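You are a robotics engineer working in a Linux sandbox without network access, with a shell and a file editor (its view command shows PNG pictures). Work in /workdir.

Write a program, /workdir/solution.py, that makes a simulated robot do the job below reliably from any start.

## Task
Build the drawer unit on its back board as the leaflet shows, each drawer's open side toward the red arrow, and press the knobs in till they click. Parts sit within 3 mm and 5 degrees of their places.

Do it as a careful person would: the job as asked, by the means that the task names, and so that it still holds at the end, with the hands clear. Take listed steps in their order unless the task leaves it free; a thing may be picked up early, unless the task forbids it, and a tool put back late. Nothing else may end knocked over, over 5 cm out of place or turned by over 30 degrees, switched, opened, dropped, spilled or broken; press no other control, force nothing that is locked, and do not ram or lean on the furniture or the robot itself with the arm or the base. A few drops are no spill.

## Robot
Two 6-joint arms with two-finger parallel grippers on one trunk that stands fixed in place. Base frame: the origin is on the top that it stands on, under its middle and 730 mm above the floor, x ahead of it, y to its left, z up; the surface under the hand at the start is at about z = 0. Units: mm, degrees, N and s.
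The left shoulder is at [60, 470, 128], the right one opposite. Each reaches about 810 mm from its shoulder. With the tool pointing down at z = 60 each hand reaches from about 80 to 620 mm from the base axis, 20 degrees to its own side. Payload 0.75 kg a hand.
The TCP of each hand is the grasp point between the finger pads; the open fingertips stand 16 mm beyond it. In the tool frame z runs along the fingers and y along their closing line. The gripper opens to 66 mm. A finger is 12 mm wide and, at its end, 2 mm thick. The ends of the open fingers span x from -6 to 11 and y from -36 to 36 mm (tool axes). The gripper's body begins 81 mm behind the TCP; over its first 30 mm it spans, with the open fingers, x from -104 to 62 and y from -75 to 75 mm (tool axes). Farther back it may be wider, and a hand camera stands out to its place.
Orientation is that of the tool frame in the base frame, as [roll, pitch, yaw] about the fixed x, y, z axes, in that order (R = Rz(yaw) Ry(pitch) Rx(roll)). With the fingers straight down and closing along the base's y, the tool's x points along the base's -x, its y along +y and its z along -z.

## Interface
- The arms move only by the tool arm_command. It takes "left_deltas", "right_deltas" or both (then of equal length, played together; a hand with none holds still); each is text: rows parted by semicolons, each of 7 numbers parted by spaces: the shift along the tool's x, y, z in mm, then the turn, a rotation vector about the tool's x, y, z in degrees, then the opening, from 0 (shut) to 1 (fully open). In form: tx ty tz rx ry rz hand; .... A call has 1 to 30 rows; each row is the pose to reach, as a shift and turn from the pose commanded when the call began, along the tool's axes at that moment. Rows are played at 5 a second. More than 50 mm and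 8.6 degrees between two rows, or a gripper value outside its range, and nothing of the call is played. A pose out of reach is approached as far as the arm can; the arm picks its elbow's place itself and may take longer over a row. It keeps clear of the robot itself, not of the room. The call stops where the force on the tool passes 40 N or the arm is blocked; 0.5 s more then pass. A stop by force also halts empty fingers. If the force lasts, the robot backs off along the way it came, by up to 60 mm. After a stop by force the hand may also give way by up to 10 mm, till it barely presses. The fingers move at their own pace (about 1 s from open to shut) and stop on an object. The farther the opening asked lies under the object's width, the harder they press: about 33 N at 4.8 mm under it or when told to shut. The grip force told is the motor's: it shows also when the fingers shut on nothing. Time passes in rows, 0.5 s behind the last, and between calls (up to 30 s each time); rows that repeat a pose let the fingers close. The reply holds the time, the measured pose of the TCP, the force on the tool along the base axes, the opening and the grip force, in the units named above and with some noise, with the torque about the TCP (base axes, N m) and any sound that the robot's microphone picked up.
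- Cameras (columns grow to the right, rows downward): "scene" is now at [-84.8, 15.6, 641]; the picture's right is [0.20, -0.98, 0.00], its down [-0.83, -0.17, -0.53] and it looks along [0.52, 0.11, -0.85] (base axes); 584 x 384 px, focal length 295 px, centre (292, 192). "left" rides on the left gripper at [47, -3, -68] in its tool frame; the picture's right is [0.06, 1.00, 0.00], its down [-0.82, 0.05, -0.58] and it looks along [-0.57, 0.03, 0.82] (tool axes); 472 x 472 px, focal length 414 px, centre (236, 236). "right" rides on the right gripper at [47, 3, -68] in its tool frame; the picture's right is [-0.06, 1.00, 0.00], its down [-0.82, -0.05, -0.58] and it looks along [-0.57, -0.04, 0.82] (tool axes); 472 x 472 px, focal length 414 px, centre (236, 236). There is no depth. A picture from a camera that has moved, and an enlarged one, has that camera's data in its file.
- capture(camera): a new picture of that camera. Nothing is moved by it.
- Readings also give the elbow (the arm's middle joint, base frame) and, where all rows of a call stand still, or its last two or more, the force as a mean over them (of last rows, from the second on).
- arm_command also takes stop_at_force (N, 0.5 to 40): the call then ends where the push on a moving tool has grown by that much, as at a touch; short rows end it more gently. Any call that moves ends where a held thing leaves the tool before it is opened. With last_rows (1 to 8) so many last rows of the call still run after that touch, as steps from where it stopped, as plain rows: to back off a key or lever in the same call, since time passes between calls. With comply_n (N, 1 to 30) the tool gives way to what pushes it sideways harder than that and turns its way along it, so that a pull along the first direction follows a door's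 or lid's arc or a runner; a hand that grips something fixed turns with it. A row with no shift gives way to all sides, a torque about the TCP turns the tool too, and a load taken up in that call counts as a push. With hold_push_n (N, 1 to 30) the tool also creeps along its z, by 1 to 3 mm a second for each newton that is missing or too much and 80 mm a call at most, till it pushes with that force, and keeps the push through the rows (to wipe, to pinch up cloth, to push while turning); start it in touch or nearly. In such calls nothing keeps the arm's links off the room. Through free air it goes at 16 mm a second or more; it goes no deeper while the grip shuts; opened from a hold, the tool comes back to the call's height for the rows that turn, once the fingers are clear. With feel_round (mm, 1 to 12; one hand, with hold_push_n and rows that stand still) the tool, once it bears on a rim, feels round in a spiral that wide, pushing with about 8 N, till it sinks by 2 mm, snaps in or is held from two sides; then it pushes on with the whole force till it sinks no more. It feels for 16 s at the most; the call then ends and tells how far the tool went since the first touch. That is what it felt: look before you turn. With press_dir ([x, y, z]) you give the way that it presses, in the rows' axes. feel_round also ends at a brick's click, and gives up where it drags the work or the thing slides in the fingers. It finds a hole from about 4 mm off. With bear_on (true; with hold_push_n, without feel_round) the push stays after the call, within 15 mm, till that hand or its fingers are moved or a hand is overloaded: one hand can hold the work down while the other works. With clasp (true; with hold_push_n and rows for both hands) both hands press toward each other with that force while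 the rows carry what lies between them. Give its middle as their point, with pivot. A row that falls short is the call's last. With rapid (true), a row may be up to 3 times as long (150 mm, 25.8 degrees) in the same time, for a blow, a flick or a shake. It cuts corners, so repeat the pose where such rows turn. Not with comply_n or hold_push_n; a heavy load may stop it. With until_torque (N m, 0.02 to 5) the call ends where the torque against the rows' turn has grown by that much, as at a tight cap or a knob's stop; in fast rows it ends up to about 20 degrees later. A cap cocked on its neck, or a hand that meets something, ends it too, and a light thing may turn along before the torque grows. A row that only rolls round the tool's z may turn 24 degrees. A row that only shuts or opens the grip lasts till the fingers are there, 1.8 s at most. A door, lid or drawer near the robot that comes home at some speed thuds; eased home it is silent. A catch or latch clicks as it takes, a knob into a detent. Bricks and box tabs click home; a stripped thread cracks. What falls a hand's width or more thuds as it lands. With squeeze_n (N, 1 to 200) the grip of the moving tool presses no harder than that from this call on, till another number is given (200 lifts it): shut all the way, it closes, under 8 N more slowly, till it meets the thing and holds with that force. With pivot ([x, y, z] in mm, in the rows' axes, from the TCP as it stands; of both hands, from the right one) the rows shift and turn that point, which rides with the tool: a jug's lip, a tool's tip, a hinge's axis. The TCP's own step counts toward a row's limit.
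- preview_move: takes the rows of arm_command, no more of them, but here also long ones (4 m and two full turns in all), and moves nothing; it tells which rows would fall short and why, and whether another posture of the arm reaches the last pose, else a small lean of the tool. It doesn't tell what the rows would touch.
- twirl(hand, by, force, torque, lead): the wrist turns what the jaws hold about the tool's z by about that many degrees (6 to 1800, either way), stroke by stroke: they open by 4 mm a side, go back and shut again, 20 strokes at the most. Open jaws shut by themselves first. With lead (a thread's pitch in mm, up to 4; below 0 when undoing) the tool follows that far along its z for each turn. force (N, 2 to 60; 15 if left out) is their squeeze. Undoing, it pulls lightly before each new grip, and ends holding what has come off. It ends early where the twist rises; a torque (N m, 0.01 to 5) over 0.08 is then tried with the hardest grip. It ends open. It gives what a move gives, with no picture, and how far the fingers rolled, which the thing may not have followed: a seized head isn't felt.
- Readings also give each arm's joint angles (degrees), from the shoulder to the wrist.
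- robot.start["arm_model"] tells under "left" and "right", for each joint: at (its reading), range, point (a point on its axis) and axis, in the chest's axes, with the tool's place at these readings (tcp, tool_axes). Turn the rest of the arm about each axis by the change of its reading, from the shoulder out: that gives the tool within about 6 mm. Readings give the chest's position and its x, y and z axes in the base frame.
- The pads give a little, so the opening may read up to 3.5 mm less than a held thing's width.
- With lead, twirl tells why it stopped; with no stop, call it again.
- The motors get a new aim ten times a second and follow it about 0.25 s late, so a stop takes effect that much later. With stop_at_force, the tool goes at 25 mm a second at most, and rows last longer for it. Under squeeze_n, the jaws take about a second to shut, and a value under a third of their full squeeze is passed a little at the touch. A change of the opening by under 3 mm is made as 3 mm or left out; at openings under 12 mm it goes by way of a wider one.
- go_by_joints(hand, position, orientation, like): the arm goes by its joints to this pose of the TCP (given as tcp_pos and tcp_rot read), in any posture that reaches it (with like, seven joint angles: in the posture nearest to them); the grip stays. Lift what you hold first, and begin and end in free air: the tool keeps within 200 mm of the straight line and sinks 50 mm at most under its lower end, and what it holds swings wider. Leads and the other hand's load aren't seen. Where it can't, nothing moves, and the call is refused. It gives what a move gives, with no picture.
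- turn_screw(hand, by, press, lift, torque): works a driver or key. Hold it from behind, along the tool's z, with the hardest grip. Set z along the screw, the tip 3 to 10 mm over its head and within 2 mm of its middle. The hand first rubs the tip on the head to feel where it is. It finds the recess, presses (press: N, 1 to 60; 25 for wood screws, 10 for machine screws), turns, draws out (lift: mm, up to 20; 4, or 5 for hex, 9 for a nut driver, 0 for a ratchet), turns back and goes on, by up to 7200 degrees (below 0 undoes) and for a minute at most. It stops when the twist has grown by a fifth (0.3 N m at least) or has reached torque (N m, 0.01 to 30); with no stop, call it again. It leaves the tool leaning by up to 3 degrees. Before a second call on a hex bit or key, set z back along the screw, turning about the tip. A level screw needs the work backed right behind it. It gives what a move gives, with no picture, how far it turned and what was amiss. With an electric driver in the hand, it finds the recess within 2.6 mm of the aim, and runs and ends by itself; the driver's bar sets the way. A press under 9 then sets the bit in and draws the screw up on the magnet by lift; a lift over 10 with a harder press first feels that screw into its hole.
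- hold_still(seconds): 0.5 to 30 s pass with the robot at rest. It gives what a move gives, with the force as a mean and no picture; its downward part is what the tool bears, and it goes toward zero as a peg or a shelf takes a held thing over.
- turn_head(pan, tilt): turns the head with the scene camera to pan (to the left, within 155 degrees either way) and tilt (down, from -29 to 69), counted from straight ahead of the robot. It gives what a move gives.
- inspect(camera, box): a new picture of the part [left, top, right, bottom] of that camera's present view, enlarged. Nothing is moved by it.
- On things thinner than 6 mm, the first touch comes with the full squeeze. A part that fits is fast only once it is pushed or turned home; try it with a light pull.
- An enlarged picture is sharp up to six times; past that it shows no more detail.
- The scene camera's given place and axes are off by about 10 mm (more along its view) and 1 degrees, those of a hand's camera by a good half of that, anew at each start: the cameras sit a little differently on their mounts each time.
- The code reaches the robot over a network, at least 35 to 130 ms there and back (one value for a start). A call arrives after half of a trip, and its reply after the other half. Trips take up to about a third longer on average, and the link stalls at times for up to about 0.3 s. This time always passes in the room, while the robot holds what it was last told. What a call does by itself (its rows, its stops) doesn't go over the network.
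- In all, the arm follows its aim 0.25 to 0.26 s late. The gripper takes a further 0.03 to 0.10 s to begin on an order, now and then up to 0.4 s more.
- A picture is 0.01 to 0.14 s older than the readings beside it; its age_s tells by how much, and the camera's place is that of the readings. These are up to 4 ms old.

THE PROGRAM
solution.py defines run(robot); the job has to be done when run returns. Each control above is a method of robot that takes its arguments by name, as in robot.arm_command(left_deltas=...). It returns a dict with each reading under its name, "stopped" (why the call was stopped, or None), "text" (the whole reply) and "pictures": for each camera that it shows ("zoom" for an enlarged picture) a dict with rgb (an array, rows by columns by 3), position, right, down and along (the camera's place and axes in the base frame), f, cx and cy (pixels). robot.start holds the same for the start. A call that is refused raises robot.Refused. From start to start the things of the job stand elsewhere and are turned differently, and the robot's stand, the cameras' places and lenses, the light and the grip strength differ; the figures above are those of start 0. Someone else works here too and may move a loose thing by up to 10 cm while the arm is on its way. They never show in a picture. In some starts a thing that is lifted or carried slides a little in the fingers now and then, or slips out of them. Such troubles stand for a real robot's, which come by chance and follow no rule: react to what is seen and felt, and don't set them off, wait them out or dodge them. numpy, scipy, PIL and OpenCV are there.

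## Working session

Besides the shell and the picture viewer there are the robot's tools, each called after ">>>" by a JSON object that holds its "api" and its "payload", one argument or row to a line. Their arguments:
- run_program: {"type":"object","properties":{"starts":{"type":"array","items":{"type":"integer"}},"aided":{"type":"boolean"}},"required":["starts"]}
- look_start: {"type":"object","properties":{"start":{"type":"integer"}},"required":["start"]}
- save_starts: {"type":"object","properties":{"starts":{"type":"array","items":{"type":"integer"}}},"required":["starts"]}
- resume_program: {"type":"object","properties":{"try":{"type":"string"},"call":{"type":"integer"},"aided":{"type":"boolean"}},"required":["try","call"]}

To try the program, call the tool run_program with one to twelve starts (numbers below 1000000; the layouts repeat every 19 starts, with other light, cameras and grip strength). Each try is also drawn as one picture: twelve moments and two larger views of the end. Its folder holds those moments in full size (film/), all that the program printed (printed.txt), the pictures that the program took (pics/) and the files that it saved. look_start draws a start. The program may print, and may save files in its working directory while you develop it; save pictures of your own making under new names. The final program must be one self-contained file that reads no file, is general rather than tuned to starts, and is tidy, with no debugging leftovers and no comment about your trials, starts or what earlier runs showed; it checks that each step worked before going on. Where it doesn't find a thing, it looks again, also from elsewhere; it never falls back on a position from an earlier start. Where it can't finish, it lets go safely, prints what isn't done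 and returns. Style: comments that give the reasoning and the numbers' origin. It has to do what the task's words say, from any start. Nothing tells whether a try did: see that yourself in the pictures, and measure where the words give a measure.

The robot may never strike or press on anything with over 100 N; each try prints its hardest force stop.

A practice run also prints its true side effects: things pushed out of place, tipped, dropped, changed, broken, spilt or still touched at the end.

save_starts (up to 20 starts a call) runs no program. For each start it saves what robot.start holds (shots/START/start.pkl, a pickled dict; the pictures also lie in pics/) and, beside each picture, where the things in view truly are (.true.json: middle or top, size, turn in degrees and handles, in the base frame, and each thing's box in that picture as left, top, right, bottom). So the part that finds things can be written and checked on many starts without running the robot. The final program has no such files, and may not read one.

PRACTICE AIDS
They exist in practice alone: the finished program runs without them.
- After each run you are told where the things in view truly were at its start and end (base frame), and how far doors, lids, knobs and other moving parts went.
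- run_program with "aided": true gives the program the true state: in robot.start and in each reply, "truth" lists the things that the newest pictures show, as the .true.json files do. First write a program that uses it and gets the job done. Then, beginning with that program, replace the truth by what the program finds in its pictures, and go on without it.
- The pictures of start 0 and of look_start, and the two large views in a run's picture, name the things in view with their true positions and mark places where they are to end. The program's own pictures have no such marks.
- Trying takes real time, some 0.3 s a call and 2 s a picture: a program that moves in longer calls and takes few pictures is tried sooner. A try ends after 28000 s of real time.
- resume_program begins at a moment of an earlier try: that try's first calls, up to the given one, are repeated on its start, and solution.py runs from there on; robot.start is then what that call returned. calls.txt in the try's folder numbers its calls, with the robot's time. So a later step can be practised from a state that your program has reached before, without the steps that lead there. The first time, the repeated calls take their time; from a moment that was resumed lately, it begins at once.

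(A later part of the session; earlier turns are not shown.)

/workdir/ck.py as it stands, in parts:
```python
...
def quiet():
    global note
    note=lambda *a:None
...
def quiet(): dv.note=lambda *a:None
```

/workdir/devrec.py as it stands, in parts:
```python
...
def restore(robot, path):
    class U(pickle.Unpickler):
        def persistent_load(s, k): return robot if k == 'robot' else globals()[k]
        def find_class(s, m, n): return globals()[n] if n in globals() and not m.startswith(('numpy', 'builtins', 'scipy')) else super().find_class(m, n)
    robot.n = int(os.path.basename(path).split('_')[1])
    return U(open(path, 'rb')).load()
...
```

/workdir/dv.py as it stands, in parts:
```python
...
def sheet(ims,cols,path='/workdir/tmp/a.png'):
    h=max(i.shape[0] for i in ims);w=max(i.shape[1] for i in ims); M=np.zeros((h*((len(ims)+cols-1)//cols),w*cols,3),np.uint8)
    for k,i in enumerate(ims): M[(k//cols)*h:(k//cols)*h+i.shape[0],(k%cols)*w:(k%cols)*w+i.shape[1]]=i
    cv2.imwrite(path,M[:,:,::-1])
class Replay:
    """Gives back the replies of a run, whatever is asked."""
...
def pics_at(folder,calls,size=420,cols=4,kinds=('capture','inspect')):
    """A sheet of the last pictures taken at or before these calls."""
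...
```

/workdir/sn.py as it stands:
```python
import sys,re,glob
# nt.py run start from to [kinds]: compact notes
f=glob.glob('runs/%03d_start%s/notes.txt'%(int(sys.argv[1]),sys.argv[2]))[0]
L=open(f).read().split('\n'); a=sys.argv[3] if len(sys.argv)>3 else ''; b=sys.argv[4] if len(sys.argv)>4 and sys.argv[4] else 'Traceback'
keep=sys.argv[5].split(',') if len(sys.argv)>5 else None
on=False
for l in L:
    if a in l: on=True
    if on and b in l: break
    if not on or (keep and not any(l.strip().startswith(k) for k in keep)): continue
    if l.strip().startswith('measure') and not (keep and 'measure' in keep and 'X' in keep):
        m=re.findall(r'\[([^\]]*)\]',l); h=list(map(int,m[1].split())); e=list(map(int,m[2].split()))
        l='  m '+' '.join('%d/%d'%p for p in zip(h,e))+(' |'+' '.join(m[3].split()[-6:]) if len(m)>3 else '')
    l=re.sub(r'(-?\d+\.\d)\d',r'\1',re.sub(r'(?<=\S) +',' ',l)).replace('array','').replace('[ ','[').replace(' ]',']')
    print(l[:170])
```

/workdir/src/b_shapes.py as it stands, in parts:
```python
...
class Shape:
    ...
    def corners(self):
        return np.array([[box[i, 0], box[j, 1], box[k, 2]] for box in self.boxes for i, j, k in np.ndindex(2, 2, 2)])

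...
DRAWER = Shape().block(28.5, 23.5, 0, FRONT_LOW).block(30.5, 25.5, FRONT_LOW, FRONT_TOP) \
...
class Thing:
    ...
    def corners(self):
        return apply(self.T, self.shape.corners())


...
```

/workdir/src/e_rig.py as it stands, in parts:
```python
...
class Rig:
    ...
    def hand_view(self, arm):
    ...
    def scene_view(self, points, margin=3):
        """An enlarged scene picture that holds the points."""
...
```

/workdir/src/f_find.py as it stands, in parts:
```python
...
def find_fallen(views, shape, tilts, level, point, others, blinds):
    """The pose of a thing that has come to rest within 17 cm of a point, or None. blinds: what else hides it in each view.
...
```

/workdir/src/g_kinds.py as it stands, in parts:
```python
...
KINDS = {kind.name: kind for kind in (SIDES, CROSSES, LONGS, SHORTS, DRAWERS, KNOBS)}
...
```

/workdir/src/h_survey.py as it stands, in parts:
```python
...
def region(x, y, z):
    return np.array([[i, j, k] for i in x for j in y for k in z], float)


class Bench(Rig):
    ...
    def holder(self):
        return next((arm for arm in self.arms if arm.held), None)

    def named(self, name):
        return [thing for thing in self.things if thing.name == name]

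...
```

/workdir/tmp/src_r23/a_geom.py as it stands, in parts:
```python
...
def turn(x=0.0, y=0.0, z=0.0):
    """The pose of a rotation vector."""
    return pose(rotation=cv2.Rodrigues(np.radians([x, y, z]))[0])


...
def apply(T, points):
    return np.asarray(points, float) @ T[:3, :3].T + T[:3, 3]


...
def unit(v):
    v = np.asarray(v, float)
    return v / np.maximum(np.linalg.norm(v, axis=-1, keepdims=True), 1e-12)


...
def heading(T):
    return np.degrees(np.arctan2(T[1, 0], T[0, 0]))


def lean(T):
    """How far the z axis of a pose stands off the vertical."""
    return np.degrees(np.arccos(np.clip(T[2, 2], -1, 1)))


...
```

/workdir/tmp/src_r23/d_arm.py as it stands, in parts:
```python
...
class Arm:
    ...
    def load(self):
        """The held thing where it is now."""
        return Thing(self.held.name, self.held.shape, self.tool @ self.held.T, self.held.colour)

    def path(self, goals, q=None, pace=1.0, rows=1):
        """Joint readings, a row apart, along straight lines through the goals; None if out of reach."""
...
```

```bash
cd /workdir && python3 sn.py 24 44 'plan long' 'checkpoint s4' held,off,played,FAULT,insert,measure,lean,depths | head -60; python3 sn.py 24 6 'plan short' 'checkpoint s5' held,off,played,FAULT,insert,measure | head -60
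```

```text
  m 187/190 |0.0 -0.1 0.1 0.2 -0.1 0.0
  m 187/190 |0.0 -0.1 0.1 0.2 -0.1 0.0
  m 150/153 341/348 |0.6 0.0 0.0 -0.2 0.1 0.0
  m 150/153 341/348 |0.6 0.0 0.0 -0.2 0.1 0.0
  m 150/153 341/348 |0.6 0.0 0.0 -0.2 0.1 0.0
  m 148/152 343/348 |0.7 0.0 -0.0 -0.2 -2.7 0.0
  m 151/152 340/345 |0.3 0.0 -2.2 -0.2 2.8 0.0
  m 124/164 336/343 |-2.9 0.0 0.5 -0.2 0.1 -0.
  held [0.5 -0. -0.7 -0.2 -0.0 0.0]
  lean [-0.0] [240] [258]
  lean [0.1] [208] [213]
insert long divider [(0, 0), (0, 0), (0, 0), (0, 0)] t 309.5
  m 381/425 625/725 1/2 111/120 0/0 161/166 145/154 211/234 |-0.2 -0.0 0.2 0. -0.3 0.1
  m 381/425 624/723 1/2 111/120 0/0 161/166 144/153 210/233 |-0.2 -0.0 0.2 -0. -0.3 0.1
  held [0.3 -0.0 -0.5 -0. -0.3 0.1]
  m 452/511 662/770 1/5 101/115 0/0 171/176 143/153 206/227 |0.2 0.0 -0.2 -0.0 0.1 0.1
  m 452/512 663/770 1/5 101/115 0/0 171/176 143/153 206/227 |0.2 0.0 -0.2 -0.0 0.1 0.1
  held [0.5 0. -0.6 -0.0 -0.1 0.1]
  played [-3. 3.9 73.9 -14.1 4.1 0.7] [5.9 -7.9 -1.6]
  lean [-0.0] [124] [133]
  lean [0.0] [162] [179]
  m 431/499 637/768 10/10 122/131 0/0 157/179 151/153 221/230 |0.0 0.0 -0.0 -0.0 0.0 0.1
  m 432/499 635/766 10/10 122/131 0/0 154/178 151/153 220/229 |0.0 0.0 -0.0 -0.0 0.0 0.1
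  held [0.5 0.0 -0.7 -0.0 -0.1 0.1]
  off [-3.6 3.2 74.1 -14.1 4.2 0.8]
  FAULT 0 1.3
  m 89/158 166/347 |0.6 0.1 0.9 0.0 -0.2 -0.0
  m 94/137 346/353 |0.4 0.0 1.1 0.0 -0.4 0.0
  m 156/172 344/352 |0.1 0.0 0.1 0.1 0.0 0.0
  m 154/172 347/355 |-0.4 0.0 -2.1 0.0 2.7 0.0
  m 155/171 345/353 |0.5 0.0 -0. 0.1 -2.7 0.0
  m 127/179 351/360 |-3.3 0.0 1.0 0.0 0. -0.1
  held [0.7 0.1 4.4 0.1 -0.1 0.0]
  lean [0.0] [234] [255]
  lean [0.0] [196] [210]
insert long divider [(0, 0), (0, 0), (0, 0), (0, 0)] t 329.9
  m 483/527 631/723 1/1 120/133 0/0 160/168 167/170 209/230 |-0.0 0.0 0.0 0.1 -0.1 0.1
  m 483/527 631/723 1/1 120/133 0/0 160/168 167/170 209/230 |-0.0 0.0 0.0 0.1 -0.1 0.1
  held [0.6 0.0 4.5 0.1 -0.2 0.1]
  m 435/488 672/778 11/12 105/118 0/0 169/176 167/170 219/238 |0. 0.0 0.0 0.1 -0.0 0.1
  m 435/488 674/779 11/12 105/118 0/0 169/176 167/171 219/238 |0. 0.0 0.0 0.1 -0.0 0.1
  held [0.6 0.0 4.5 0.1 -0.2 0.1]
  played [-2.2 2.1 75.4 -14.4 3.9 0.4] [8. -12.5 1.1]
  lean [-0.1] [118] [136]
  lean [0.0] [169] [180]
  m 432/502 640/769 11/11 111/119 0/0 165/181 153/156 229/241 |0.1 0.0 -0.0 0.6 -2.5 1.0
  m 433/502 641/769 11/11 111/119 0/0 165/181 153/156 229/241 |0.1 0.0 -0.0 0.6 -2.5 1.0
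  held [0.9 0.0 4.3 0.6 -2.7 1.0]
  off [-0.4 0.8 75.6 -14.9 1.3 -0.1]
  played [0.3 0.4 68.6 -0.1 -0.2 -0.1] [5.1 -8.4 1.2]
  lean [-0.3] [61] [66]
  lean [0.0] [172] [182]
  m 475/558 730/846 12/12 57/64 0/0 175/183 148/159 179/200 |0.0 0.0 -0.0 0.3 0.1 0.6
  m 475/558 730/846 12/12 57/64 0/0 175/183 148/159 179/200 |0.0 0.0 -0.0 0.3 0.1 0.6
  held [1.0 0.0 4.2 0.4 -2.6 0.6]
  off [-0.3 -0.0 68.7 0.0 -0.1 0.3]
  played [0.1 0.7 56.9 0.1 0.2 0.0] [1.8 -2.4 4.]
  lean [-0.1] [47] [55]
  lean [0.1] [171] [186]
  m 426/469 753/876 15/15 45/56 0/0 178/188 154/156 164/183 |0.0 0.0 -0.0 0.2 0.0 0.4
  m 153/162 |0.0 -0.0 0.3 -0.2 -0.4 0.0
  m 132/133 |0.0 -0.1 0.5 -0.1 0.0 0.0
  m 139/158 213/245 |-0.4 0.1 -0.8 0.4 0.1 -0.0
  m 129/162 212/247 |-0.3 0.0 -0.8 0.3 0.1 0.1
  m 139/158 213/245 |-0.4 0.1 -0.8 0.4 0.1 -0.0
  m 139/157 211/244 |1.6 0.0 1.6 0.4 -2.4 -0.1
  m 137/160 216/249 |-2. 0.0 1.4 0.4 2.7 -0.0
  m 135/156 213/245 |-2.6 0.0 -1.3 0.4 -2.6 -0.1
  held [-0.0 0.1 -0.6 0.4 0.0 -0.0]
insert short divider [(3, 31), (3, 31), (3, 31), (3, 31)] t 464.3
  m 113/511 884/1068 141/154 67/79 85/141 176/189 134/147 199/227 |-0.6 0.0 -0.1 0.2 0.0 -0.0
  m 347/487 929/1129 146/147 64/78 118/132 176/188 135/146 204/232 |0.0 0.0 -0.3 0.2 0.2 -0.0
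  held [-0.0 0.0 -1. 0.2 0.2 -0.0]
  m 438/560 978/1157 162/168 64/75 79/96 195/206 135/144 213/230 |0.2 0.2 -0.1 -0.2 -0.0 -0.0
  m 439/561 977/1157 162/168 64/75 79/96 195/206 134/144 214/231 |0.2 0.2 -0.1 -0.2 -0.0 -0.0
  held [0.2 0.1 -1.1 -0.2 0.2 -0.0]
  played [-0.1 0.1 73.2 12.7 4.7 -0.7] [9.9 -14.1 2.3]
  m 361/480 914/1180 117/137 70/80 16/33 189/210 134/142 194/207 |0.4 0.1 -0.1 -0.5 -0.2 -0.1
  m 361/480 916/1180 117/137 70/80 16/33 189/210 134/142 195/208 |0.4 0.1 -0.1 -0.5 -0.2 -0.1
  held [0.7 0.0 -1.3 -0.5 0.0 -0.1]
  off [-3.1 0.3 73.9 12.9 4.8 -0.6]
  played [0.0 -1.0 71.9 -0.3 0.3 0.2] [7.7 -8.7 7.]
  m 340/446 923/1168 167/181 95/122 0/5 200/214 124/147 132/172 |0.2 0.0 -0.6 -0.6 2.1 0.2
  m 340/446 932/1173 166/176 94/121 0/5 200/214 119/145 116/169 |0.8 -0.0 -1.5 -0.7 1.4 0.4
  m 332/444 930/1171 170/188 94/103 0/6 200/214 133/148 162/174 |-0.4 0.1 0.4 -0.5 0.2 0.1
  m 332/447 925/1168 170/188 97/110 0/6 200/214 132/149 159/172 |-0.4 0.1 -2.0 -0.4 -2.6 0.1
  m 344/447 928/1167 165/171 92/100 0/5 200/214 115/144 115/172 |-1.3 -0.0 0.2 -0.8 1.1 0.4
  m 335/440 932/1174 166/184 95/105 0/5 199/213 134/149 165/174 |1.7 0.1 0.5 -0.4 -5.3 0.1
  held [-0.3 0.0 -0.6 -0.5 3.2 0.1]
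  off [-6.3 -1.3 72.8 -0.2 3.7 -0.0]
  FAULT 1 0.8
  m 132/164 218/242 |-0.1 0.0 0.0 0.3 0.3 -0.0
  m 135/165 217/242 |-0.2 0.0 0.1 0.2 0.2 0.0
  m 132/180 214/242 |-0.3 -0.1 0.1 0.8 0.3 -0.0
  m 131/164 217/243 |1.4 0.0 -1.9 0.5 -2.3 -0.0
  m 128/178 213/240 |-2.5 -0.0 -2.2 0.7 2.8 0.0
  m 135/175 224/248 |1.4 -0.1 0.2 0.8 -4.9 -0.1
  held [-0.6 0.1 -0.5 0.2 3.5 0.0]
insert short divider [(3, 31), (3, 31), (3, 31), (4, 31)] t 501.4
  m 372/588 860/1063 152/154 62/72 115/133 186/196 137/145 196/232 |-0.1 0.1 -0.1 -0.2 0.0 0.0
  m 446/570 916/1132 142/151 62/73 118/136 187/197 139/146 194/229 |0.1 0.1 -0.2 -0.2 0.0 0.0
  held [-0.4 0.1 -0.8 -0.2 3.5 0.0]
  m 509/607 965/1159 159/171 62/71 67/83 195/202 138/148 213/229 |0.1 0.1 -0.0 -0.2 -0.0 0.0
  m 494/606 969/1165 159/168 62/72 65/82 196/206 139/149 215/229 |0.2 0.1 -0.1 -0.2 -0.0 0.0
  held [-0.3 0.1 -0.8 -0.2 3.4 0.0]
  played [-0.0 0.1 74.6 12.4 4.6 -0.5] [11.3 -14.2 2.1]
  m 386/537 951/1172 133/150 68/80 22/33 194/210 141/149 198/214 |0.1 0.1 -0.1 -0.4 0.0 -0.0
  m 385/537 949/1171 133/150 68/80 21/33 194/210 142/149 198/214 |0.1 0.1 -0.1 -0.4 0.0 -0.0
  held [-0.1 0.0 -1.0 -0.4 3.5 -0.0]
  off [-3.0 0.1 74.9 12.5 4.9 -0.4]
  played [0.3 -0.4 71.3 -0.4 0.4 0.2] [8.6 -11.9 7.2]
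  m 365/469 937/1164 166/192 95/118 2/2 198/210 119/148 88/159 |1.3 -0.3 -2.7 -0.3 0.8 0.6
  m 359/467 939/1167 162/190 91/118 2/2 198/210 117/150 110/154 |1.5 -0.1 -2.7 -0.7 1.3 0.5
  m 371/468 942/1172 175/197 98/107 1/3 198/210 135/152 146/157 |-2.4 0.1 0.3 -0.3 0.5 0.1
  m 370/469 942/1170 177/198 100/111 1/3 198/210 135/151 148/159 |0.0 0.1 -2.1 -0.4 -2.3 0.1
  m 362/468 939/1167 159/182 88/100 2/3 199/211 113/148 90/158 |-0.7 -0.4 -0.6 -0.3 1.0 0.5
  m 368/464 926/1156 170/196 93/100 2/3 198/210 123/150 101/172 |-0.9 0.0 -0.4 -0.1 -1.9 0.1
  held [-0.7 0.0 -0.3 -0.3 7.0 0.1]
  off [-6.1 -0.7 72.0 -0.1 4.3 -0.0]
  FAULT 1 0.8Exception ignored on flushing sys.stdout:
BrokenPipeError: [Errno 32] Broken pipe
```

```bash
cd /workdir && python3 - <<'E'
import pickle
log=pickle.load(open('runs/024_start6/calls.pkl','rb'))
for n,name,k,r in log[270:300]:
    t=r.get('truth')
    if t and name in('capture','inspect'):
        t=t if isinstance(t,list) else t.get('things')
        print(n,name,[{a:b for a,b in x.items() if a not in('box','size','name')} for x in t if 'short' in x['name'] or 'back' in x['name']])
E
grep -n "insert short" runs/024_start6/notes.txt | head -3; grep "plan short" runs/024_start6/notes.txt; ls runs/024_start6/ck*|head -12
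```

```text
271 inspect [{'centre': [280.0, 116.0, 9.0], 'yaw': -3.0, 'tilt': 0, 'foot_top_z': [0.0, 18.0]}, {'centre': [207.0, 335.0, 46.0], 'yaw': -90.0, 'tilt': 0, 'foot_top_z': [8.0, 83.0]}, {'centre': [248.0, 335.0, 46.0], 'yaw': -90.0, 'tilt': 0, 'foot_top_z': [8.0, 83.0]}]
273 capture [{'centre': [280.0, 116.0, 9.0], 'yaw': -3.0, 'tilt': 0, 'foot_top_z': [0.0, 18.0]}, {'centre': [207.0, 335.0, 46.0], 'yaw': -90.0, 'tilt': 0, 'foot_top_z': [8.0, 83.0]}, {'centre': [248.0, 335.0, 46.0], 'yaw': -90.0, 'tilt': 0, 'foot_top_z': [8.0, 83.0]}]
274 inspect [{'centre': [280.0, 116.0, 9.0], 'yaw': -3.0, 'tilt': 0, 'foot_top_z': [0.0, 18.0]}, {'centre': [207.0, 335.0, 46.0], 'yaw': -90.0, 'tilt': 0, 'foot_top_z': [8.0, 83.0]}, {'centre': [248.0, 335.0, 46.0], 'yaw': -90.0, 'tilt': 0, 'foot_top_z': [8.0, 83.0]}]
277 capture [{'centre': [280.0, 116.0, 9.0], 'yaw': -3.0, 'tilt': 0, 'foot_top_z': [0.0, 18.0]}, {'centre': [207.0, 335.0, 46.0], 'yaw': -90.0, 'tilt': 0, 'foot_top_z': [8.0, 83.0]}, {'centre': [248.0, 335.0, 46.0], 'yaw': -90.0, 'tilt': 0, 'foot_top_z': [8.0, 83.0]}]
278 inspect [{'centre': [280.0, 116.0, 9.0], 'yaw': -3.0, 'tilt': 0, 'foot_top_z': [0.0, 18.0]}, {'centre': [207.0, 335.0, 46.0], 'yaw': -90.0, 'tilt': 0, 'foot_top_z': [8.0, 83.0]}, {'centre': [248.0, 335.0, 46.0], 'yaw': -90.0, 'tilt': 0, 'foot_top_z': [8.0, 83.0]}]
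280 capture [{'centre': [280.0, 116.0, 9.0], 'yaw': -3.0, 'tilt': 0, 'foot_top_z': [0.0, 18.0]}, {'centre': [207.0, 335.0, 46.0], 'yaw': -90.0, 'tilt': 0, 'foot_top_z': [8.0, 83.0]}, {'centre': [248.0, 335.0, 46.0], 'yaw': -90.0, 'tilt': 0, 'foot_top_z': [8.0, 83.0]}]
285 capture [{'centre': [280.0, 116.0, 9.0], 'yaw': -3.0, 'tilt': 0, 'foot_top_z': [0.0, 18.0]}, {'centre': [207.0, 335.0, 46.0], 'yaw': -90.0, 'tilt': 0, 'foot_top_z': [8.0, 83.0]}, {'centre': [248.0, 337.0, 158.0], 'yaw': -90.0, 'tilt': 0, 'foot_top_z': [121.0, 196.0]}]
286 inspect [{'centre': [280.0, 116.0, 9.0], 'yaw': -3.0, 'tilt': 0, 'foot_top_z': [0.0, 18.0]}, {'centre': [207.0, 335.0, 46.0], 'yaw': -90.0, 'tilt': 0, 'foot_top_z': [8.0, 83.0]}, {'centre': [248.0, 337.0, 158.0], 'yaw': -90.0, 'tilt': 0, 'foot_top_z': [121.0, 196.0]}]
289 capture [{'centre': [280.0, 116.0, 9.0], 'yaw': -3.0, 'tilt': 0, 'foot_top_z': [0.0, 18.0]}, {'centre': [207.0, 335.0, 46.0], 'yaw': -90.0, 'tilt': 0, 'foot_top_z': [8.0, 83.0]}, {'centre': [318.0, 103.0, 162.0], 'yaw': 87.0, 'tilt': 16, 'foot_top_z': [120.0, 204.0]}]
290 inspect [{'centre': [280.0, 116.0, 9.0], 'yaw': -3.0, 'tilt': 0, 'foot_top_z': [0.0, 18.0]}, {'centre': [207.0, 335.0, 46.0], 'yaw': -90.0, 'tilt': 0, 'foot_top_z': [8.0, 83.0]}, {'centre': [318.0, 103.0, 162.0], 'yaw': 87.0, 'tilt': 16, 'foot_top_z': [120.0, 204.0]}]
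292 capture [{'centre': [280.0, 116.0, 9.0], 'yaw': -3.0, 'tilt': 0, 'foot_top_z': [0.0, 18.0]}, {'centre': [207.0, 335.0, 46.0], 'yaw': -90.0, 'tilt': 0, 'foot_top_z': [8.0, 83.0]}, {'centre': [319.0, 101.0, 146.0], 'yaw': 86.0, 'tilt': 16, 'foot_top_z': [104.0, 187.0]}]
293 inspect [{'centre': [280.0, 116.0, 9.0], 'yaw': -3.0, 'tilt': 0, 'foot_top_z': [0.0, 18.0]}, {'centre': [207.0, 335.0, 46.0], 'yaw': -90.0, 'tilt': 0, 'foot_top_z': [8.0, 83.0]}, {'centre': [319.0, 101.0, 146.0], 'yaw': 86.0, 'tilt': 16, 'foot_top_z': [104.0, 187.0]}]
295 capture [{'centre': [280.0, 116.0, 9.0], 'yaw': -3.0, 'tilt': 0, 'foot_top_z': [0.0, 18.0]}, {'centre': [207.0, 335.0, 46.0], 'yaw': -90.0, 'tilt': 0, 'foot_top_z': [8.0, 83.0]}, {'centre': [320.0, 101.0, 128.0], 'yaw': 87.0, 'tilt': 14, 'foot_top_z': [86.0, 169.0]}]
296 inspect [{'centre': [280.0, 116.0, 9.0], 'yaw': -3.0, 'tilt': 0, 'foot_top_z': [0.0, 18.0]}, {'centre': [207.0, 335.0, 46.0], 'yaw': -90.0, 'tilt': 0, 'foot_top_z': [8.0, 83.0]}, {'centre': [320.0, 101.0, 128.0], 'yaw': 87.0, 'tilt': 14, 'foot_top_z': [86.0, 169.0]}]
298 capture [{'centre': [280.0, 116.0, 9.0], 'yaw': -3.0, 'tilt': 0, 'foot_top_z': [0.0, 18.0]}, {'centre': [207.0, 335.0, 46.0], 'yaw': -90.0, 'tilt': 0, 'foot_top_z': [8.0, 83.0]}, {'centre': [313.0, 98.0, 127.0], 'yaw': 87.0, 'tilt': 4, 'foot_top_z': [86.0, 168.0]}]
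299 inspect [{'centre': [280.0, 116.0, 9.0], 'yaw': -3.0, 'tilt': 0, 'foot_top_z': [0.0, 18.0]}, {'centre': [207.0, 335.0, 46.0], 'yaw': -90.0, 'tilt': 0, 'foot_top_z': [8.0, 83.0]}, {'centre': [313.0, 98.0, 127.0], 'yaw': 87.0, 'tilt': 4, 'foot_top_z': [86.0, 168.0]}]
456:insert short divider [(3, 31), (3, 31), (3, 31), (3, 31)] t 464.30
489:insert short divider [(3, 31), (3, 31), (3, 31), (4, 31)] t 501.40
522:insert short divider [(3, 31), (3, 31), (3, 31), (6, 31)] t 538.40
plan short divider None 2.80 ('left', array([235.  , 344.97,   8.  ]), 0, 6, False) t 449.80 call 278
plan short divider None 6.80 ('left', array([194.07, 344.78,   8.  ]), 10, 6, False) t 632.60 call 368
runs/024_start6/ck_032_ready.pkl
runs/024_start6/ck_070_s0.pkl
runs/024_start6/ck_095_r.pkl
runs/024_start6/ck_131_s1.pkl
runs/024_start6/ck_183_s2.pkl
runs/024_start6/ck_220_s3.pkl
runs/024_start6/ck_241_r.pkl
runs/024_start6/ck_278_s4.pkl
runs/024_start6/ck_368_s5.pkl
runs/024_start6/ck_421_s6.pkl
runs/024_start6/ck_444_r.pkl
runs/024_start6/ck_473_s7.pkl
```

```bash
cd /workdir && python3 sn.py 24 33 'DROP' '' DROP,TROUBLE,found,plan,held,at,width,set,fallen,again | grep -v "again drawer" | cut -c1-190 | head -70; python3 -c "
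from dv import *
sheet(pics_at('runs/024_start33',[80,84,128,131,168,199],370,kinds=('capture','inspect')),4)"
```

```text
DROP side board [467. 326.1 118.4] call 60
TROUBLE the side board isn't in the hand as it should be t 96.5 call 62
again unit 0.9 [0.0 0.0 0. 0. 0. 0.0]
again short divider 0.9 [0. -0. 0. 0. 0. -0.]
again short divider 0.9 [-0. -0. 0. 0. 0. 0.]
again long divider 0.9 [-0. 0.0 0. 0. 0. -0.]
again cross board 0.9 [0. -0. 0. 0. 0. 0.]
again cross board 0.9 [0.0 0. 0. 0. 0. 0.0]
again side board 0.4 [-0.5 -1.9 0. 0. 0. 0.1]
  fallen [(36, np.float64(0.8)), (35, np.float64(0.8)), (35, np.float64(0.8)), (35, np.float64(0.8))]
found side board [447.9 328.3 26.] 11.8 None
  fallen [(4, np.float64(0.8))]
found side board [585.6 277.4 8.4] 73.8 None
plan side board None 0.0 ('left', ([447.9, 328.3, 26.]), 12, 12, False) t 117.4 call 83
  at grip [1. -8.6 -14.8 2.5 0.7 -0.0]
TROUBLE the fingers landed on something t 130.6 call 86
again unit 0.9 [-0. 0. 0. 0. 0. -0.]
again short divider 0.9 [-0. 0. 0. 0. 0. 0.0]
again short divider 0.9 [-0. 0. 0. 0. 0. -0.]
again long divider 0.9 [0. -0.0 0. 0. 0. 0.]
again cross board 0.9 [-0. 0. 0. 0. 0. -0.]
again cross board 0.9 [-0.0 -0. 0. 0. 0. -0.0]
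again side board 0.3 [-1.8 2.0 -0.3 -0. 0.1 0.5]
again side board 0.0 [0. 0.0 0.2 0.0 -0.4 0.1]
  fallen []
  fallen []
plan side board None inf None t 156.4 call 110
TROUBLE no side board is to be seen t 156.4 call 110
again unit 0.9 [-0. -0. 0. 0. 0. -0.]
again short divider 0.9 [0. 0. 0. 0. 0. -0.0]
again short divider 0.9 [0.0 -0.0 0. 0. 0. 0.]
again long divider 0.9 [0.0 -0. 0. 0. 0. 0.]
again cross board 0.9 [0. 0. 0. 0. 0. -0.]
again cross board 0.9 [0.0 -0. 0. 0. 0. 0.0]
  fallen [(44, np.float64(0.9)), (42, np.float64(0.9))]
found side board [425.7 326.3 89.9] 179.3 None
  fallen []
plan side board None 13.0 ('left', ([425.7, 326.3, 89.9]), 1, 12, False) t 181.8 call 130
TROUBLE the left arm stopped: stopped in row 5 (left hand): the force on the tool passed its limit at 44 N (the readings are from after the stop); the commanded pose is n
again unit 0.9 [0. 0. 0. 0. 0. 0.]
again short divider 0.9 [-0. -0. 0. 0. 0. 0.0]
again short divider 0.9 [0. 0. 0. 0. 0. -0.]
again long divider 0.9 [-0.0 0. 0. 0. 0. -0.0]
again cross board 0.9 [-0. 0. 0. 0. 0. -0.]
again cross board 0.9 [-0.0 -0. 0. 0. 0. -0.]
again side board 0.7 [3.0 -5.4 0.1 -0.0 0.0 1.4]
  fallen []
plan side board None 112.3 ('left', ([419.6, 327.4, 9.5]), 2, 12, ([425.8, 326.0, 8.])) t 207.3 call 152
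  at grip [0.8 0.2 0.7 0.0 0.0 -0.0]
  width 11.4
  held [-0.8 -0.2 0.9 -0.3 -0.7 -0.0]
  set down False [1.6 3.1 11.4 1.1 -0.4 -0.8]
again unit 0.9 [-0. -0. 0. 0. 0. -0.]
again short divider 0.9 [0. 0. 0. 0. 0. -0.]
again short divider 0.9 [-0.0 0. 0. 0. 0. 0.0]
again long divider 0.9 [0. 0. 0. 0. 0. 0.]
again cross board 0.9 [0.0 -0.0 0. 0. 0. 0.]
again cross board 0.8 [0.0 -0.0 0. 0. 0. -0.0]
  fallen [(5, np.float64(0.7)), (5, np.float64(0.7))]
found side board [426.6 343.7 31.5] 89.8 None
  fallen []
plan side board None 136.4 ('left', ([426.6, 343.7, 31.5]), 90, 12, ([466.4, 351.6, 8.])) t 260.7 call 187
  at grip [0.1 0.4 -0.4 -0.0 0.1 0.0]
  width 23.7
  held [2.6 -0.0 1.9 -1.2 -2.0 -0.3]
  held [1.2 0.2 3.7 -1.8 -2.2 -0.3]
  set down True [-3.6 5.2 11.4 1.0 -0.7 0.6]
TROUBLE something is in the way where the side board was to be set down t 293.2 call 200
again unit 0.9 [-0.2 -0.3 0. 0. 0. -0.1]
again short divider 0.9 [-0.0 0. 0. 0. 0. -0.]
```

View /workdir/tmp/a.png

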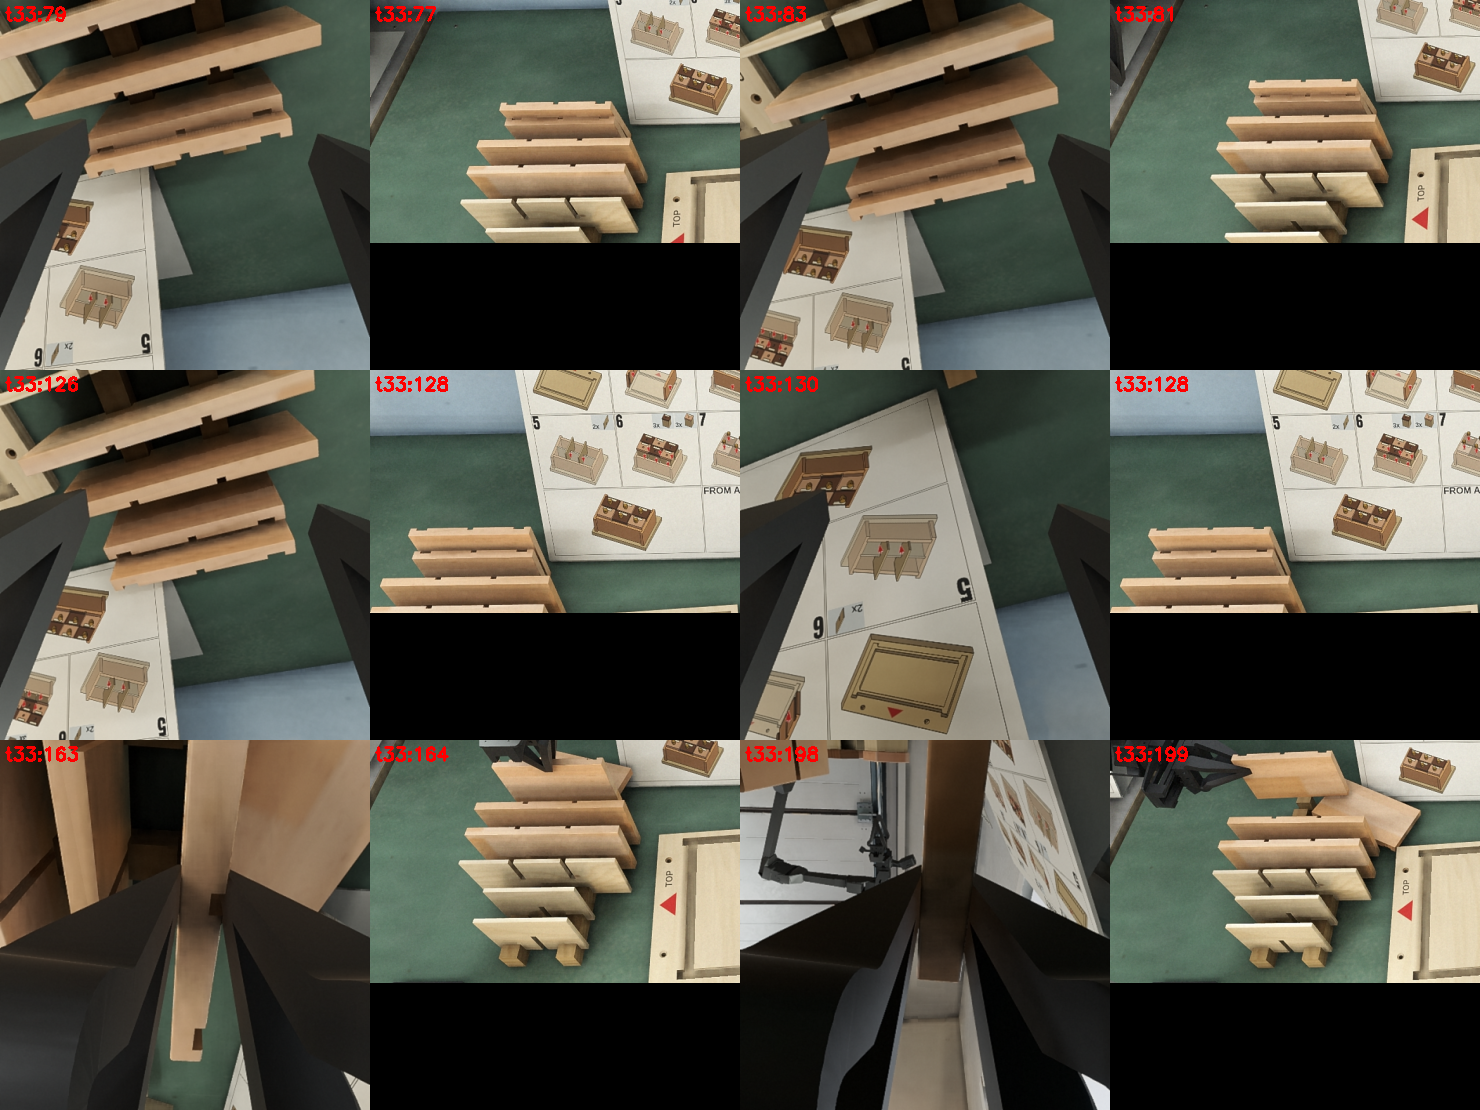

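```bash
cd /workdir && python3 sn.py 24 44 'DROP short' 'no short' DROP,TROUBLE,found,plan,held,at,width,set,fallen,'again short','again long' | cut -c1-150 | head -30; python3 sn.py 24 4 'DROP short' 'checkpoint s6' DROP,TROUBLE,found,plan,'at',width,set,fallen | cut -c1-150 | head -40;  python3 sn.py 24 4 'DROP side' 'checkpoint s1' DROP,TROUBLE,found,plan,'at',width,set,fallen,'again side' | cut -c1-150 | head -40; python3 -c "
from dv import *
sheet(pics_at('runs/024_start44',[260,266,283],370)+pics_at('runs/024_start4',[58,88,370],370),4)"
```

```text
DROP short divider [253.8 338.3 119.8] call 245
TROUBLE the short divider isn't in the hand as it should be t 389.8 call 247
again short divider 0.4 [-4.1 2.8 0. 0. 0. 0.4]
  fallen [(10, np.float64(0.7))]
found short divider [236.5 338.3 27.9] 23.1 None
  fallen [(27, np.float64(0.7)), (12, np.float64(0.7)), (11, np.float64(0.7))]
found short divider [211.3 338.4 9.5] 3.6 None
plan short divider None 116.0 ('left', ([236.5 , 338.3, 27.9]), 23, 6, ([252.7, 338.9, 8.])) t 408.3 call 263
  at grip [0.2 -0.5 0.5 0.0 0.1 0.1]
  width 13.8
TROUBLE the short divider isn't in the hand as it should be t 425.6 call 269
again short divider 0.0 [1.3 -3.4 -0.2 0.0 0.2 -4.0]
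  fallen []
  fallen [(30, np.float64(0.9)), (30, np.float64(0.9)), (28, np.float64(0.9)), (23, np.float64(0.8)), (23, np.float64(0.8)), (23, np.float64(0.8))]
found short divider [333.2 467.0 4.0] 89.7 None
plan short divider None inf None t 444.1 call 285
DROP short divider [258. 344.1 119.5] call 282
TROUBLE the short divider isn't in the hand as it should be t 452.9 call 284
  fallen []
plan short divider None 6.8 ('left', ([217.8, 342. , 8.]), 10, 6, False) t 461.9 call 296
  at grip [0.3 0.7 0.7 0.0 -0.0 -0.2]
  width 5.1
plan short divider None inf None t 523.7 call 328
TROUBLE no short divider is to be seen t 523.7 call 328
  fallen [(45, np.float64(0.9)), (45, np.float64(0.9)), (45, np.float64(0.9)), (44, np.float64(0.9)), (43, np.float64(0.9)), (43, np.float64(0.9))]
found short divider [258.1 347.8 9.6] 0.3 None
plan short divider None 2.8 ('left', ([258.1, 347.8, 9.6]), 0, 6, False) t 533.4 call 339
  at grip [0.1 -0.0 0.4 0.0 0.1 -0.2]
  width 5.1
DROP short divider [257.7 348.0 118.8] call 345
TROUBLE the short divider isn't in the hand as it should be t 551.2 call 347
  fallen [(51, np.float64(0.9)), (50, np.float64(0.9)), (50, np.float64(0.9)), (50, np.float64(0.9)), (46, np.float64(0.9)), (46, np.float64(0.9))]
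found short divider [224.8 345.0 31.2] 90.1 None
plan short divider None 141.6 ('left', ([224.8, 345.0, 31.2]), 90, 6, ([259.2, 342.2, 8.])) t 559.9 call 358
  at grip [-0.6 -0.3 0.0 0.3 -0.0 -0.0]
  width 16.0
  set down True [-1.6 -5.1 9.9 -1.5 0.7 0.1]
TROUBLE something is in the way where the short divider was to be set down t 590.6 call 371
  set down True [-2.8 -4.2 7.5 -1.3 1.0 -0.0]
TROUBLE something is in the way where the short divider was to be set down t 612.8 call 385
  set down True [-2.9 -3.4 8.0 -1.0 1.0 -0.2]
TROUBLE something is in the way where the short divider was to be set down t 635.2 call 399
  set down True [0.5 0.2 0.1 -0.0 -0.0 0.2]
plan short divider None 2.8 ('left', ([259.2, 342.2, 8.]), 0, 6, False) t 660.9 call 415
  at grip [0.4 -0.0 -0.8 0.2 0.1 0.0]
  width 5.2
DROP side board [424.2 342.6 115.5] call 40
TROUBLE the side board isn't in the hand as it should be t 75.8 call 42
again side board 0.8 [-0.3 0.8 0. 0. 0. 0.0]
  fallen [(-7, np.float64(0.7))]
found side board [387.9 337.0 102.7] 150.8 None
  fallen [(36, np.float64(0.9)), (36, np.float64(0.9)), (34, np.float64(0.9)), (34, np.float64(0.9)), (-3, np.float64(0.7)), (-3, np.float64(0.7))]
found cross board [381.8 342.4 10.4] 3.9 None
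plan side board None 0.0 ('left', ([465.0, 343.8, 8.]), 0, 12, False) t 95.3 call 63
  at grip [1.0 -0.3 0.0 0.0 0.2 0.1]
  width 11.3
plan side board None 141.3 ('left', ([387.9, 337.0, 102.7]), 29, 12, ([423.2, 343.2, 8.])) t 132.4 call 84
  at grip [0.3 -0.2 -1.5 -0.3 -0.0 0.0]
  width 0.0
TROUBLE the fingers didn't close on the side board t 143.3 call 88
again side board 0.1 [6.2 -3.3 1.2 -0. -0.1 -0.4]
  fallen [(32, np.float64(0.9)), (31, np.float64(0.9))]
found cross board [381.2 341.7 93.1] 179.5 None
  fallen [(58, np.float64(0.9)), (58, np.float64(0.9)), (58, np.float64(0.9)), (58, np.float64(0.9)), (56, np.float64(0.9)), (56, np.float64(0.9))]
found side board [470.7 344.1 33.7] 90.4 None
plan side board None 133.9 ('left', ([470.7, 344.1, 33.7]), 89, 12, ([423.0, 368.2, 8.])) t 167.6 call 111
  at grip [0.9 0.8 -0.1 -0.0 0.0 -0.2]
  width 23.3
  set down True [0.5 -0.5 -0.8 -0.3 -0.2 0.0]
plan side board None 10.5 ('left', ([423.0, 368.2, 8.]), 0, 12, False) t 203.1 call 126
  at grip [-0.8 -0.3 -0.6 -0.0 -0.0 0.1]
  width 11.3
```

View /workdir/tmp/a.png

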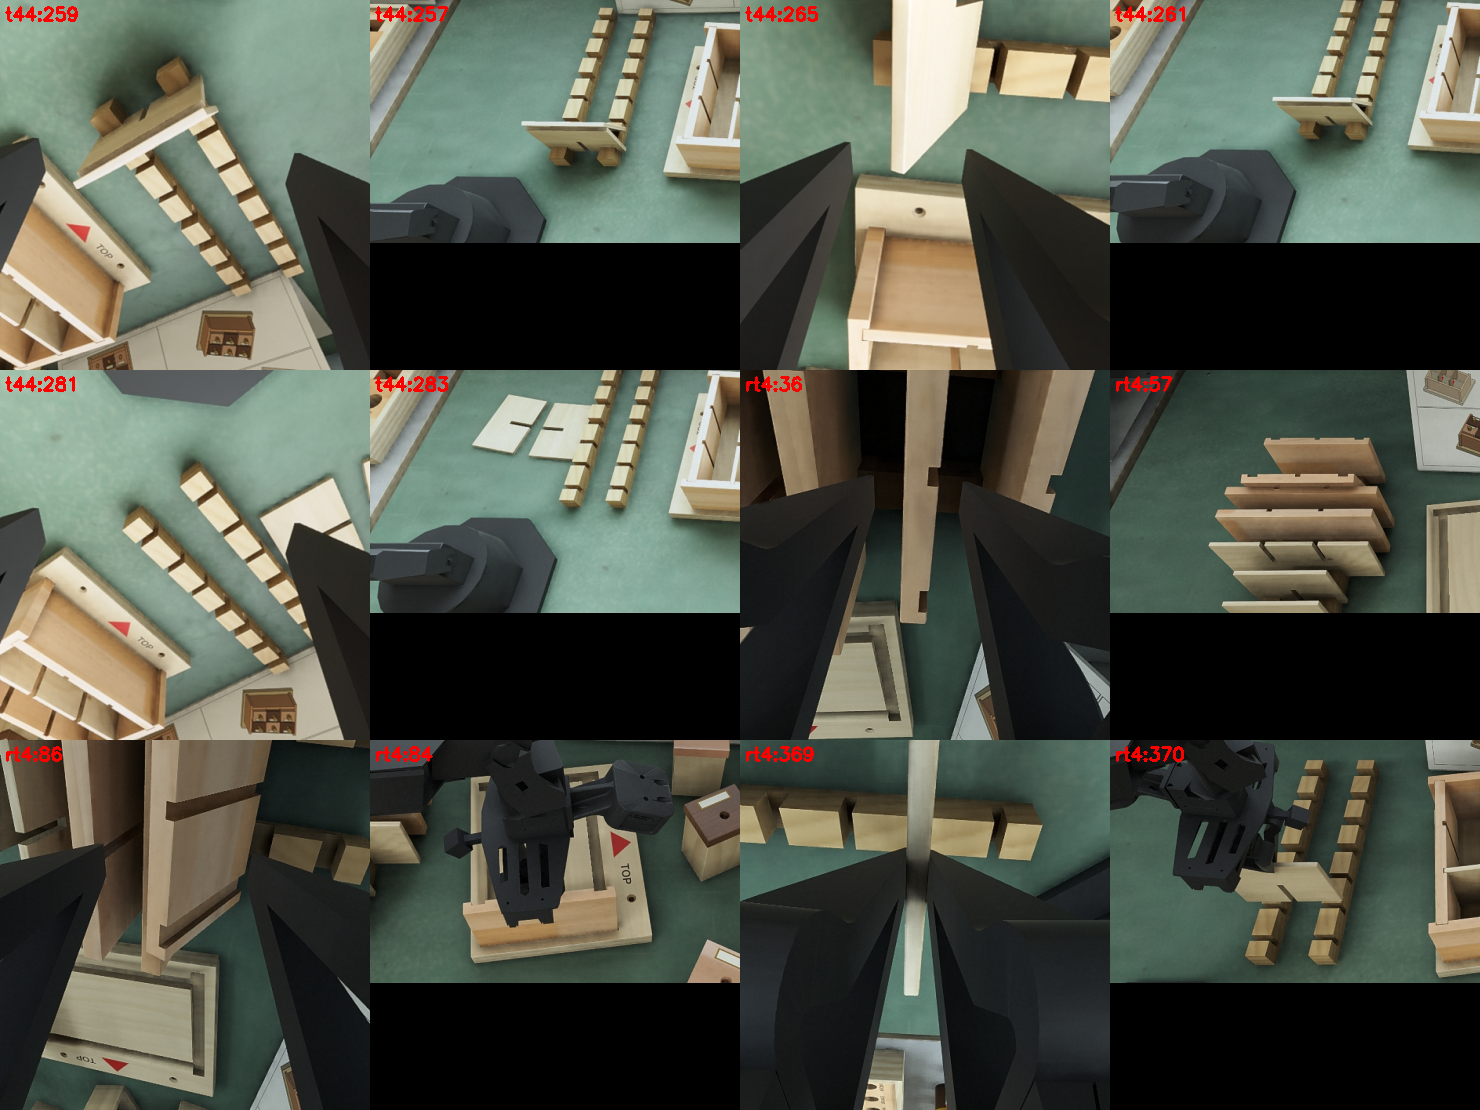

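```bash
cd /workdir && cat > tr.py <<'E'
import pickle,sys
# tr.py run start first last word
log=pickle.load(open('runs/%03d_start%s/calls.pkl'%(int(sys.argv[1]),sys.argv[2]),'rb')); last=None
for n,name,k,r in log:
    if not int(sys.argv[3])<=n<=int(sys.argv[4]): continue
    t=r.get('truth')
    if name=='arm_command':
        s='left' if 'left_deltas' in k else 'right'; print(n,s[0],k[s+'_deltas'].count(';')+1,r[s+'_tcp_pos'],r[s+'_contact_force'],r[s+'_grip_width'],r.get('heard') or '')
    elif t:
        o=[(x['centre'],x['yaw'],x['tilt']) for x in t if sys.argv[5] in x['name']]
        if o!=last: print(n,name,o)
        last=o
E
python3 tr.py 24 4 364 376 short; python3 sn.py 24 4 'width 16.0' 'TROUBLE' measure,X,held,set | tail -12 | cut -c1-200; python3 tr.py 24 33 194 204 side
```

```text
364 l 9 [280.9, 351.0, 182.0] [-1.6, 1.4, -2.4] 5.1 
365 capture [([261.0, 100.0, 56.0], -83.0, 0), ([246.0, 347.0, 148.0], -95.0, 48)]
367 l 9 [252.1, 341.3, 201.1] [8.8, -6.1, 4.7] 5.1 
368 l 7 [252.0, 341.0, 122.4] [0.0, -0.1, 0.1] 5.1 
369 capture [([261.0, 100.0, 56.0], -83.0, 0), ([248.0, 335.0, 78.0], -90.0, 0)]
371 l 29 [255.9, 339.4, 100.3] [-3.3, 0.4, 30.8] 5.3 
372 l 14 [255.1, 340.3, 201.9] [1.9, -2.0, -0.7] 5.1 
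373 l 20 [291.3, 471.6, 259.6] [0.6, 0.9, -0.4] 5.1 
374 inspect [([261.0, 100.0, 56.0], -83.0, 0), ([286.0, 470.0, 225.0], 180.0, 10)]
  measure ['short divider'] [60 12] [126 324] [0.2 -0.1 0.3 -0.0 -0.0 -0. 1.1 0.2 1.6 0.2 -0.1 0.2] -50
  measure ['short divider'] [81 46] [109 328] [-1.1 1.3 1.8 -0.4 -0.4 0.0 -0.2 0.1 7.6 -0.9 -2.2 -0.4] -40
  measure ['short divider'] [103 304] [106 353] [0.3 0.7 -0.6 -0.4 -0.1 -0.5 1.9 0.0 -0.2 -0.6 -0.1 -0.3] 23
  measure ['short divider'] [102 321] [102 350] [-0.6 1.3 -0.1 -0.3 0.2 -0.5 -2.3 0.1 -0.8 -0.6 2.3 -0.3] 26
  measure ['short divider'] [110 301] [113 354] [1.0 0.2 -1.3 -0.4 -0.2 -0.5 1.8 0.0 -4.2 -0.6 -3. -0.3] 21
  measure ['short divider'] [101 319] [105 350] [-0.2 1.0 -0.9 -0.3 0.5 -0.5 -1.4 0.0 -2.5 -0.5 4.9 -0.4] 25
  held [3.0 0.1 13.6 -0.6 -9.6 -0.3]
  measure ['rack', 'short divider'] [258 457 102 168] [262 573 105 174] [-1.2 1.2 0.6 -0.0 -0.2 -0.1 0. 0.0 -0.2 -0.6 0.1 -0.2] 86
  measure ['rack', 'short divider'] [258 457 102 168] [262 573 105 174] [-1.2 1.2 0.6 -0.0 -0.2 -0.1 0. 0.0 -0.2 -0.6 0.1 -0.2] 86
  held [3.0 0.0 13.4 -0.6 -9.5 -0.1]
  set down True [-1.6 -5.1 9.9 -1.5 0.7 0.1]
194 capture [([434.0, 262.0, 25.0], -112.0, 95), ([459.0, 359.0, 163.0], -91.0, 86)]
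196 l 16 [459.0, 431.5, 195.5] [1.7, -0.1, 2.8] 9.9 
197 l 7 [461.8, 432.7, 119.3] [3.5, 2.0, -0.6] 9.9 
198 capture [([434.0, 261.0, 27.0], -112.0, 94), ([459.0, 361.0, 87.0], -87.0, 1)]
200 l 29 [463.4, 436.0, 92.7] [-2.1, 3.4, 15.2] 10.1 
201 l 15 [460.4, 434.7, 192.8] [-1.7, -1.3, -2.0] 10.1 
202 l 18 [314.2, 411.9, 254.0] [11.0, 3.0, 4.4] 10.4 
203 l 18 [294.6, 461.2, 260.8] [2.7, -0.6, -1.8] 10.4 
204 inspect [([433.0, 261.0, 25.0], -115.0, 96), ([287.0, 466.0, 190.0], 9.0, 75)]
```

```bash
cd /workdir && export OMP_NUM_THREADS=1 OPENBLAS_NUM_THREADS=1 && cat > cases.py <<'E'
from ck import *
import re
def truth_at(log,n):
    t=[r['truth'] for m,_,_,r in log if m<=n and r.get('truth')][-1]
    return t
def cases(run):
    """After each drop: the world before the drop (less the part), the views of the first search, the truth."""
    out=[]
    for folder in sorted(glob.glob('runs/%03d_start*'%run)):
        notes=open(folder+'/notes.txt').read(); cks=sorted((int(os.path.basename(f).split('_')[1]),f) for f in glob.glob(folder+'/ck_*'))
        for m in re.finditer(r'DROP (.*?) \[(.*?)\] call (\d+)',notes):
            name,at,n=m.group(1),np.array(m.group(2).split(),float),int(m.group(3))
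            if name=='knob': continue
            r=Replay(folder); r.t=0; job=restore(r,[f for k,f in cks if k<=n][-1])
            if job.holder(): continue
            try: part=min(job.named(name),key=lambda t:np.linalg.norm(t.T[:2,3]-at[:2]))
            except ValueError: continue
            job.things.remove(part)
            after=restore(r,[f for k,f in cks if k>n][0]); job.unit.T=after.unit.T
            k=[i for i,c in enumerate(r.log) if c[0]>n+2 and c[1]=='capture'][0]
            j=[i for i in range(k) if r.log[i][1]=='inspect'][-1]
            def pic(i): r.k=i; r.p=sum(c[1] in('capture','inspect') for c in r.log[:i])
            def read(i):
                for a in job.arms: a.read([c[3] for c in r.log[:i] if c[1]=='arm_command'][-1]); a.trim=a.base
            read(j); pic(j); sv=job.scene_view(region((0,1),(0,1),(0,1))); b0=job.left.blinds+job.right.blinds
            read(k); pic(k); arm=job.left if r.log[k][2]['camera']=='left' else job.right; hv=job.hand_view(arm)
            word=name.split()[0]; tr=[t for t in truth_at(r.log,r.log[k][0])+truth_at(r.log,r.log[j][0]) if word in t['name']]
            tr=max(tr,key=lambda t:min([np.linalg.norm(t['centre']-o.corners.mean(0)) for o in job.things]+[np.linalg.norm(t['centre']-apply(job.unit.T@s.places[0],[0,0,40])) for s in job.done if isinstance(s,Step)]) ,default=None)
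            out.append(dict(name='%s:%d'%(folder[14:],n),job=job,part=part,at=at,views=[sv,hv],blinds=[b0,arm.blinds],truth=tr))
    return out
if __name__=='__main__':
    quiet()
    for c in cases(24):
        part=c['part']; t=time.time()
        if part.shape is DRAWER: continue
        T=find_fallen(c['views'],part.shape,[turn(x=a) for a in range(-90,91,15)],13,c['at'],c['job'].things,c['blinds'])
        tr=c['truth']; b=c['job'].left.base
        print(c['name'],part.name,tr and (apply(b,tr['centre']).round(),tr['yaw'],tr['tilt']),T is not None and (apply(T,[0,0,KINDS[part.name].top/2]).round(),round(heading(T)),round(lean(T))),'%.0fs'%(time.time()-t),flush=True)
E
python3 cases.py
```

```text
1:60 side board (array([424., 341.,  50.]), -90.0, 0) False 5s
1:124 side board (array([425., 351.,  50.]), -90.0, 0) (array([426., 351.,  49.]), -91, 0) 7s
1:210 cross board (array([440., 480.,   6.]), 176.0, 90) (array([443., 480.,   6.]), 175, 90) 7s
3:38 side board (array([460., 379.,  50.]), -90.0, 0) (array([455., 384.,  50.]), -90, 0) 6s
3:105 side board (array([419., 387.,  50.]), -89.0, 0) False 4s
3:190 cross board (array([378., 378.,  50.]), -90.0, 0) False 0s
3:286 short divider (array([256., 399.,  46.]), -90.0, 0) False 0s
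33:60 side board (array([433., 330.,  68.]), -90.0, 10) False 7s
4:40 side board (array([391., 346.,  67.]), -90.0, 19) (array([408., 347.,  65.]), -89, 27) 5s
4:282 short divider (array([252., 350.,  46.]), -90.0, 0) (array([292., 338.,  36.]), 94, 30) 4s
4:345 short divider (array([256., 353.,  29.]), -83.0, 90) (array([262., 350.,  31.]), 97, 90) 5s
44:119 cross board (array([375., 350.,  50.]), -90.0, 0) (array([375., 349.,  51.]), -90, 0) 8s
44:245 short divider (array([222., 340.,  61.]), -90.0, 23) False 3s
6:77 side board (array([390., 347.,  68.]), -89.0, 0) False 0s
6:226 long divider (array([277., 346.,  46.]), -90.0, 0) (array([275., 345.,  47.]), -90, 0) 2s
```

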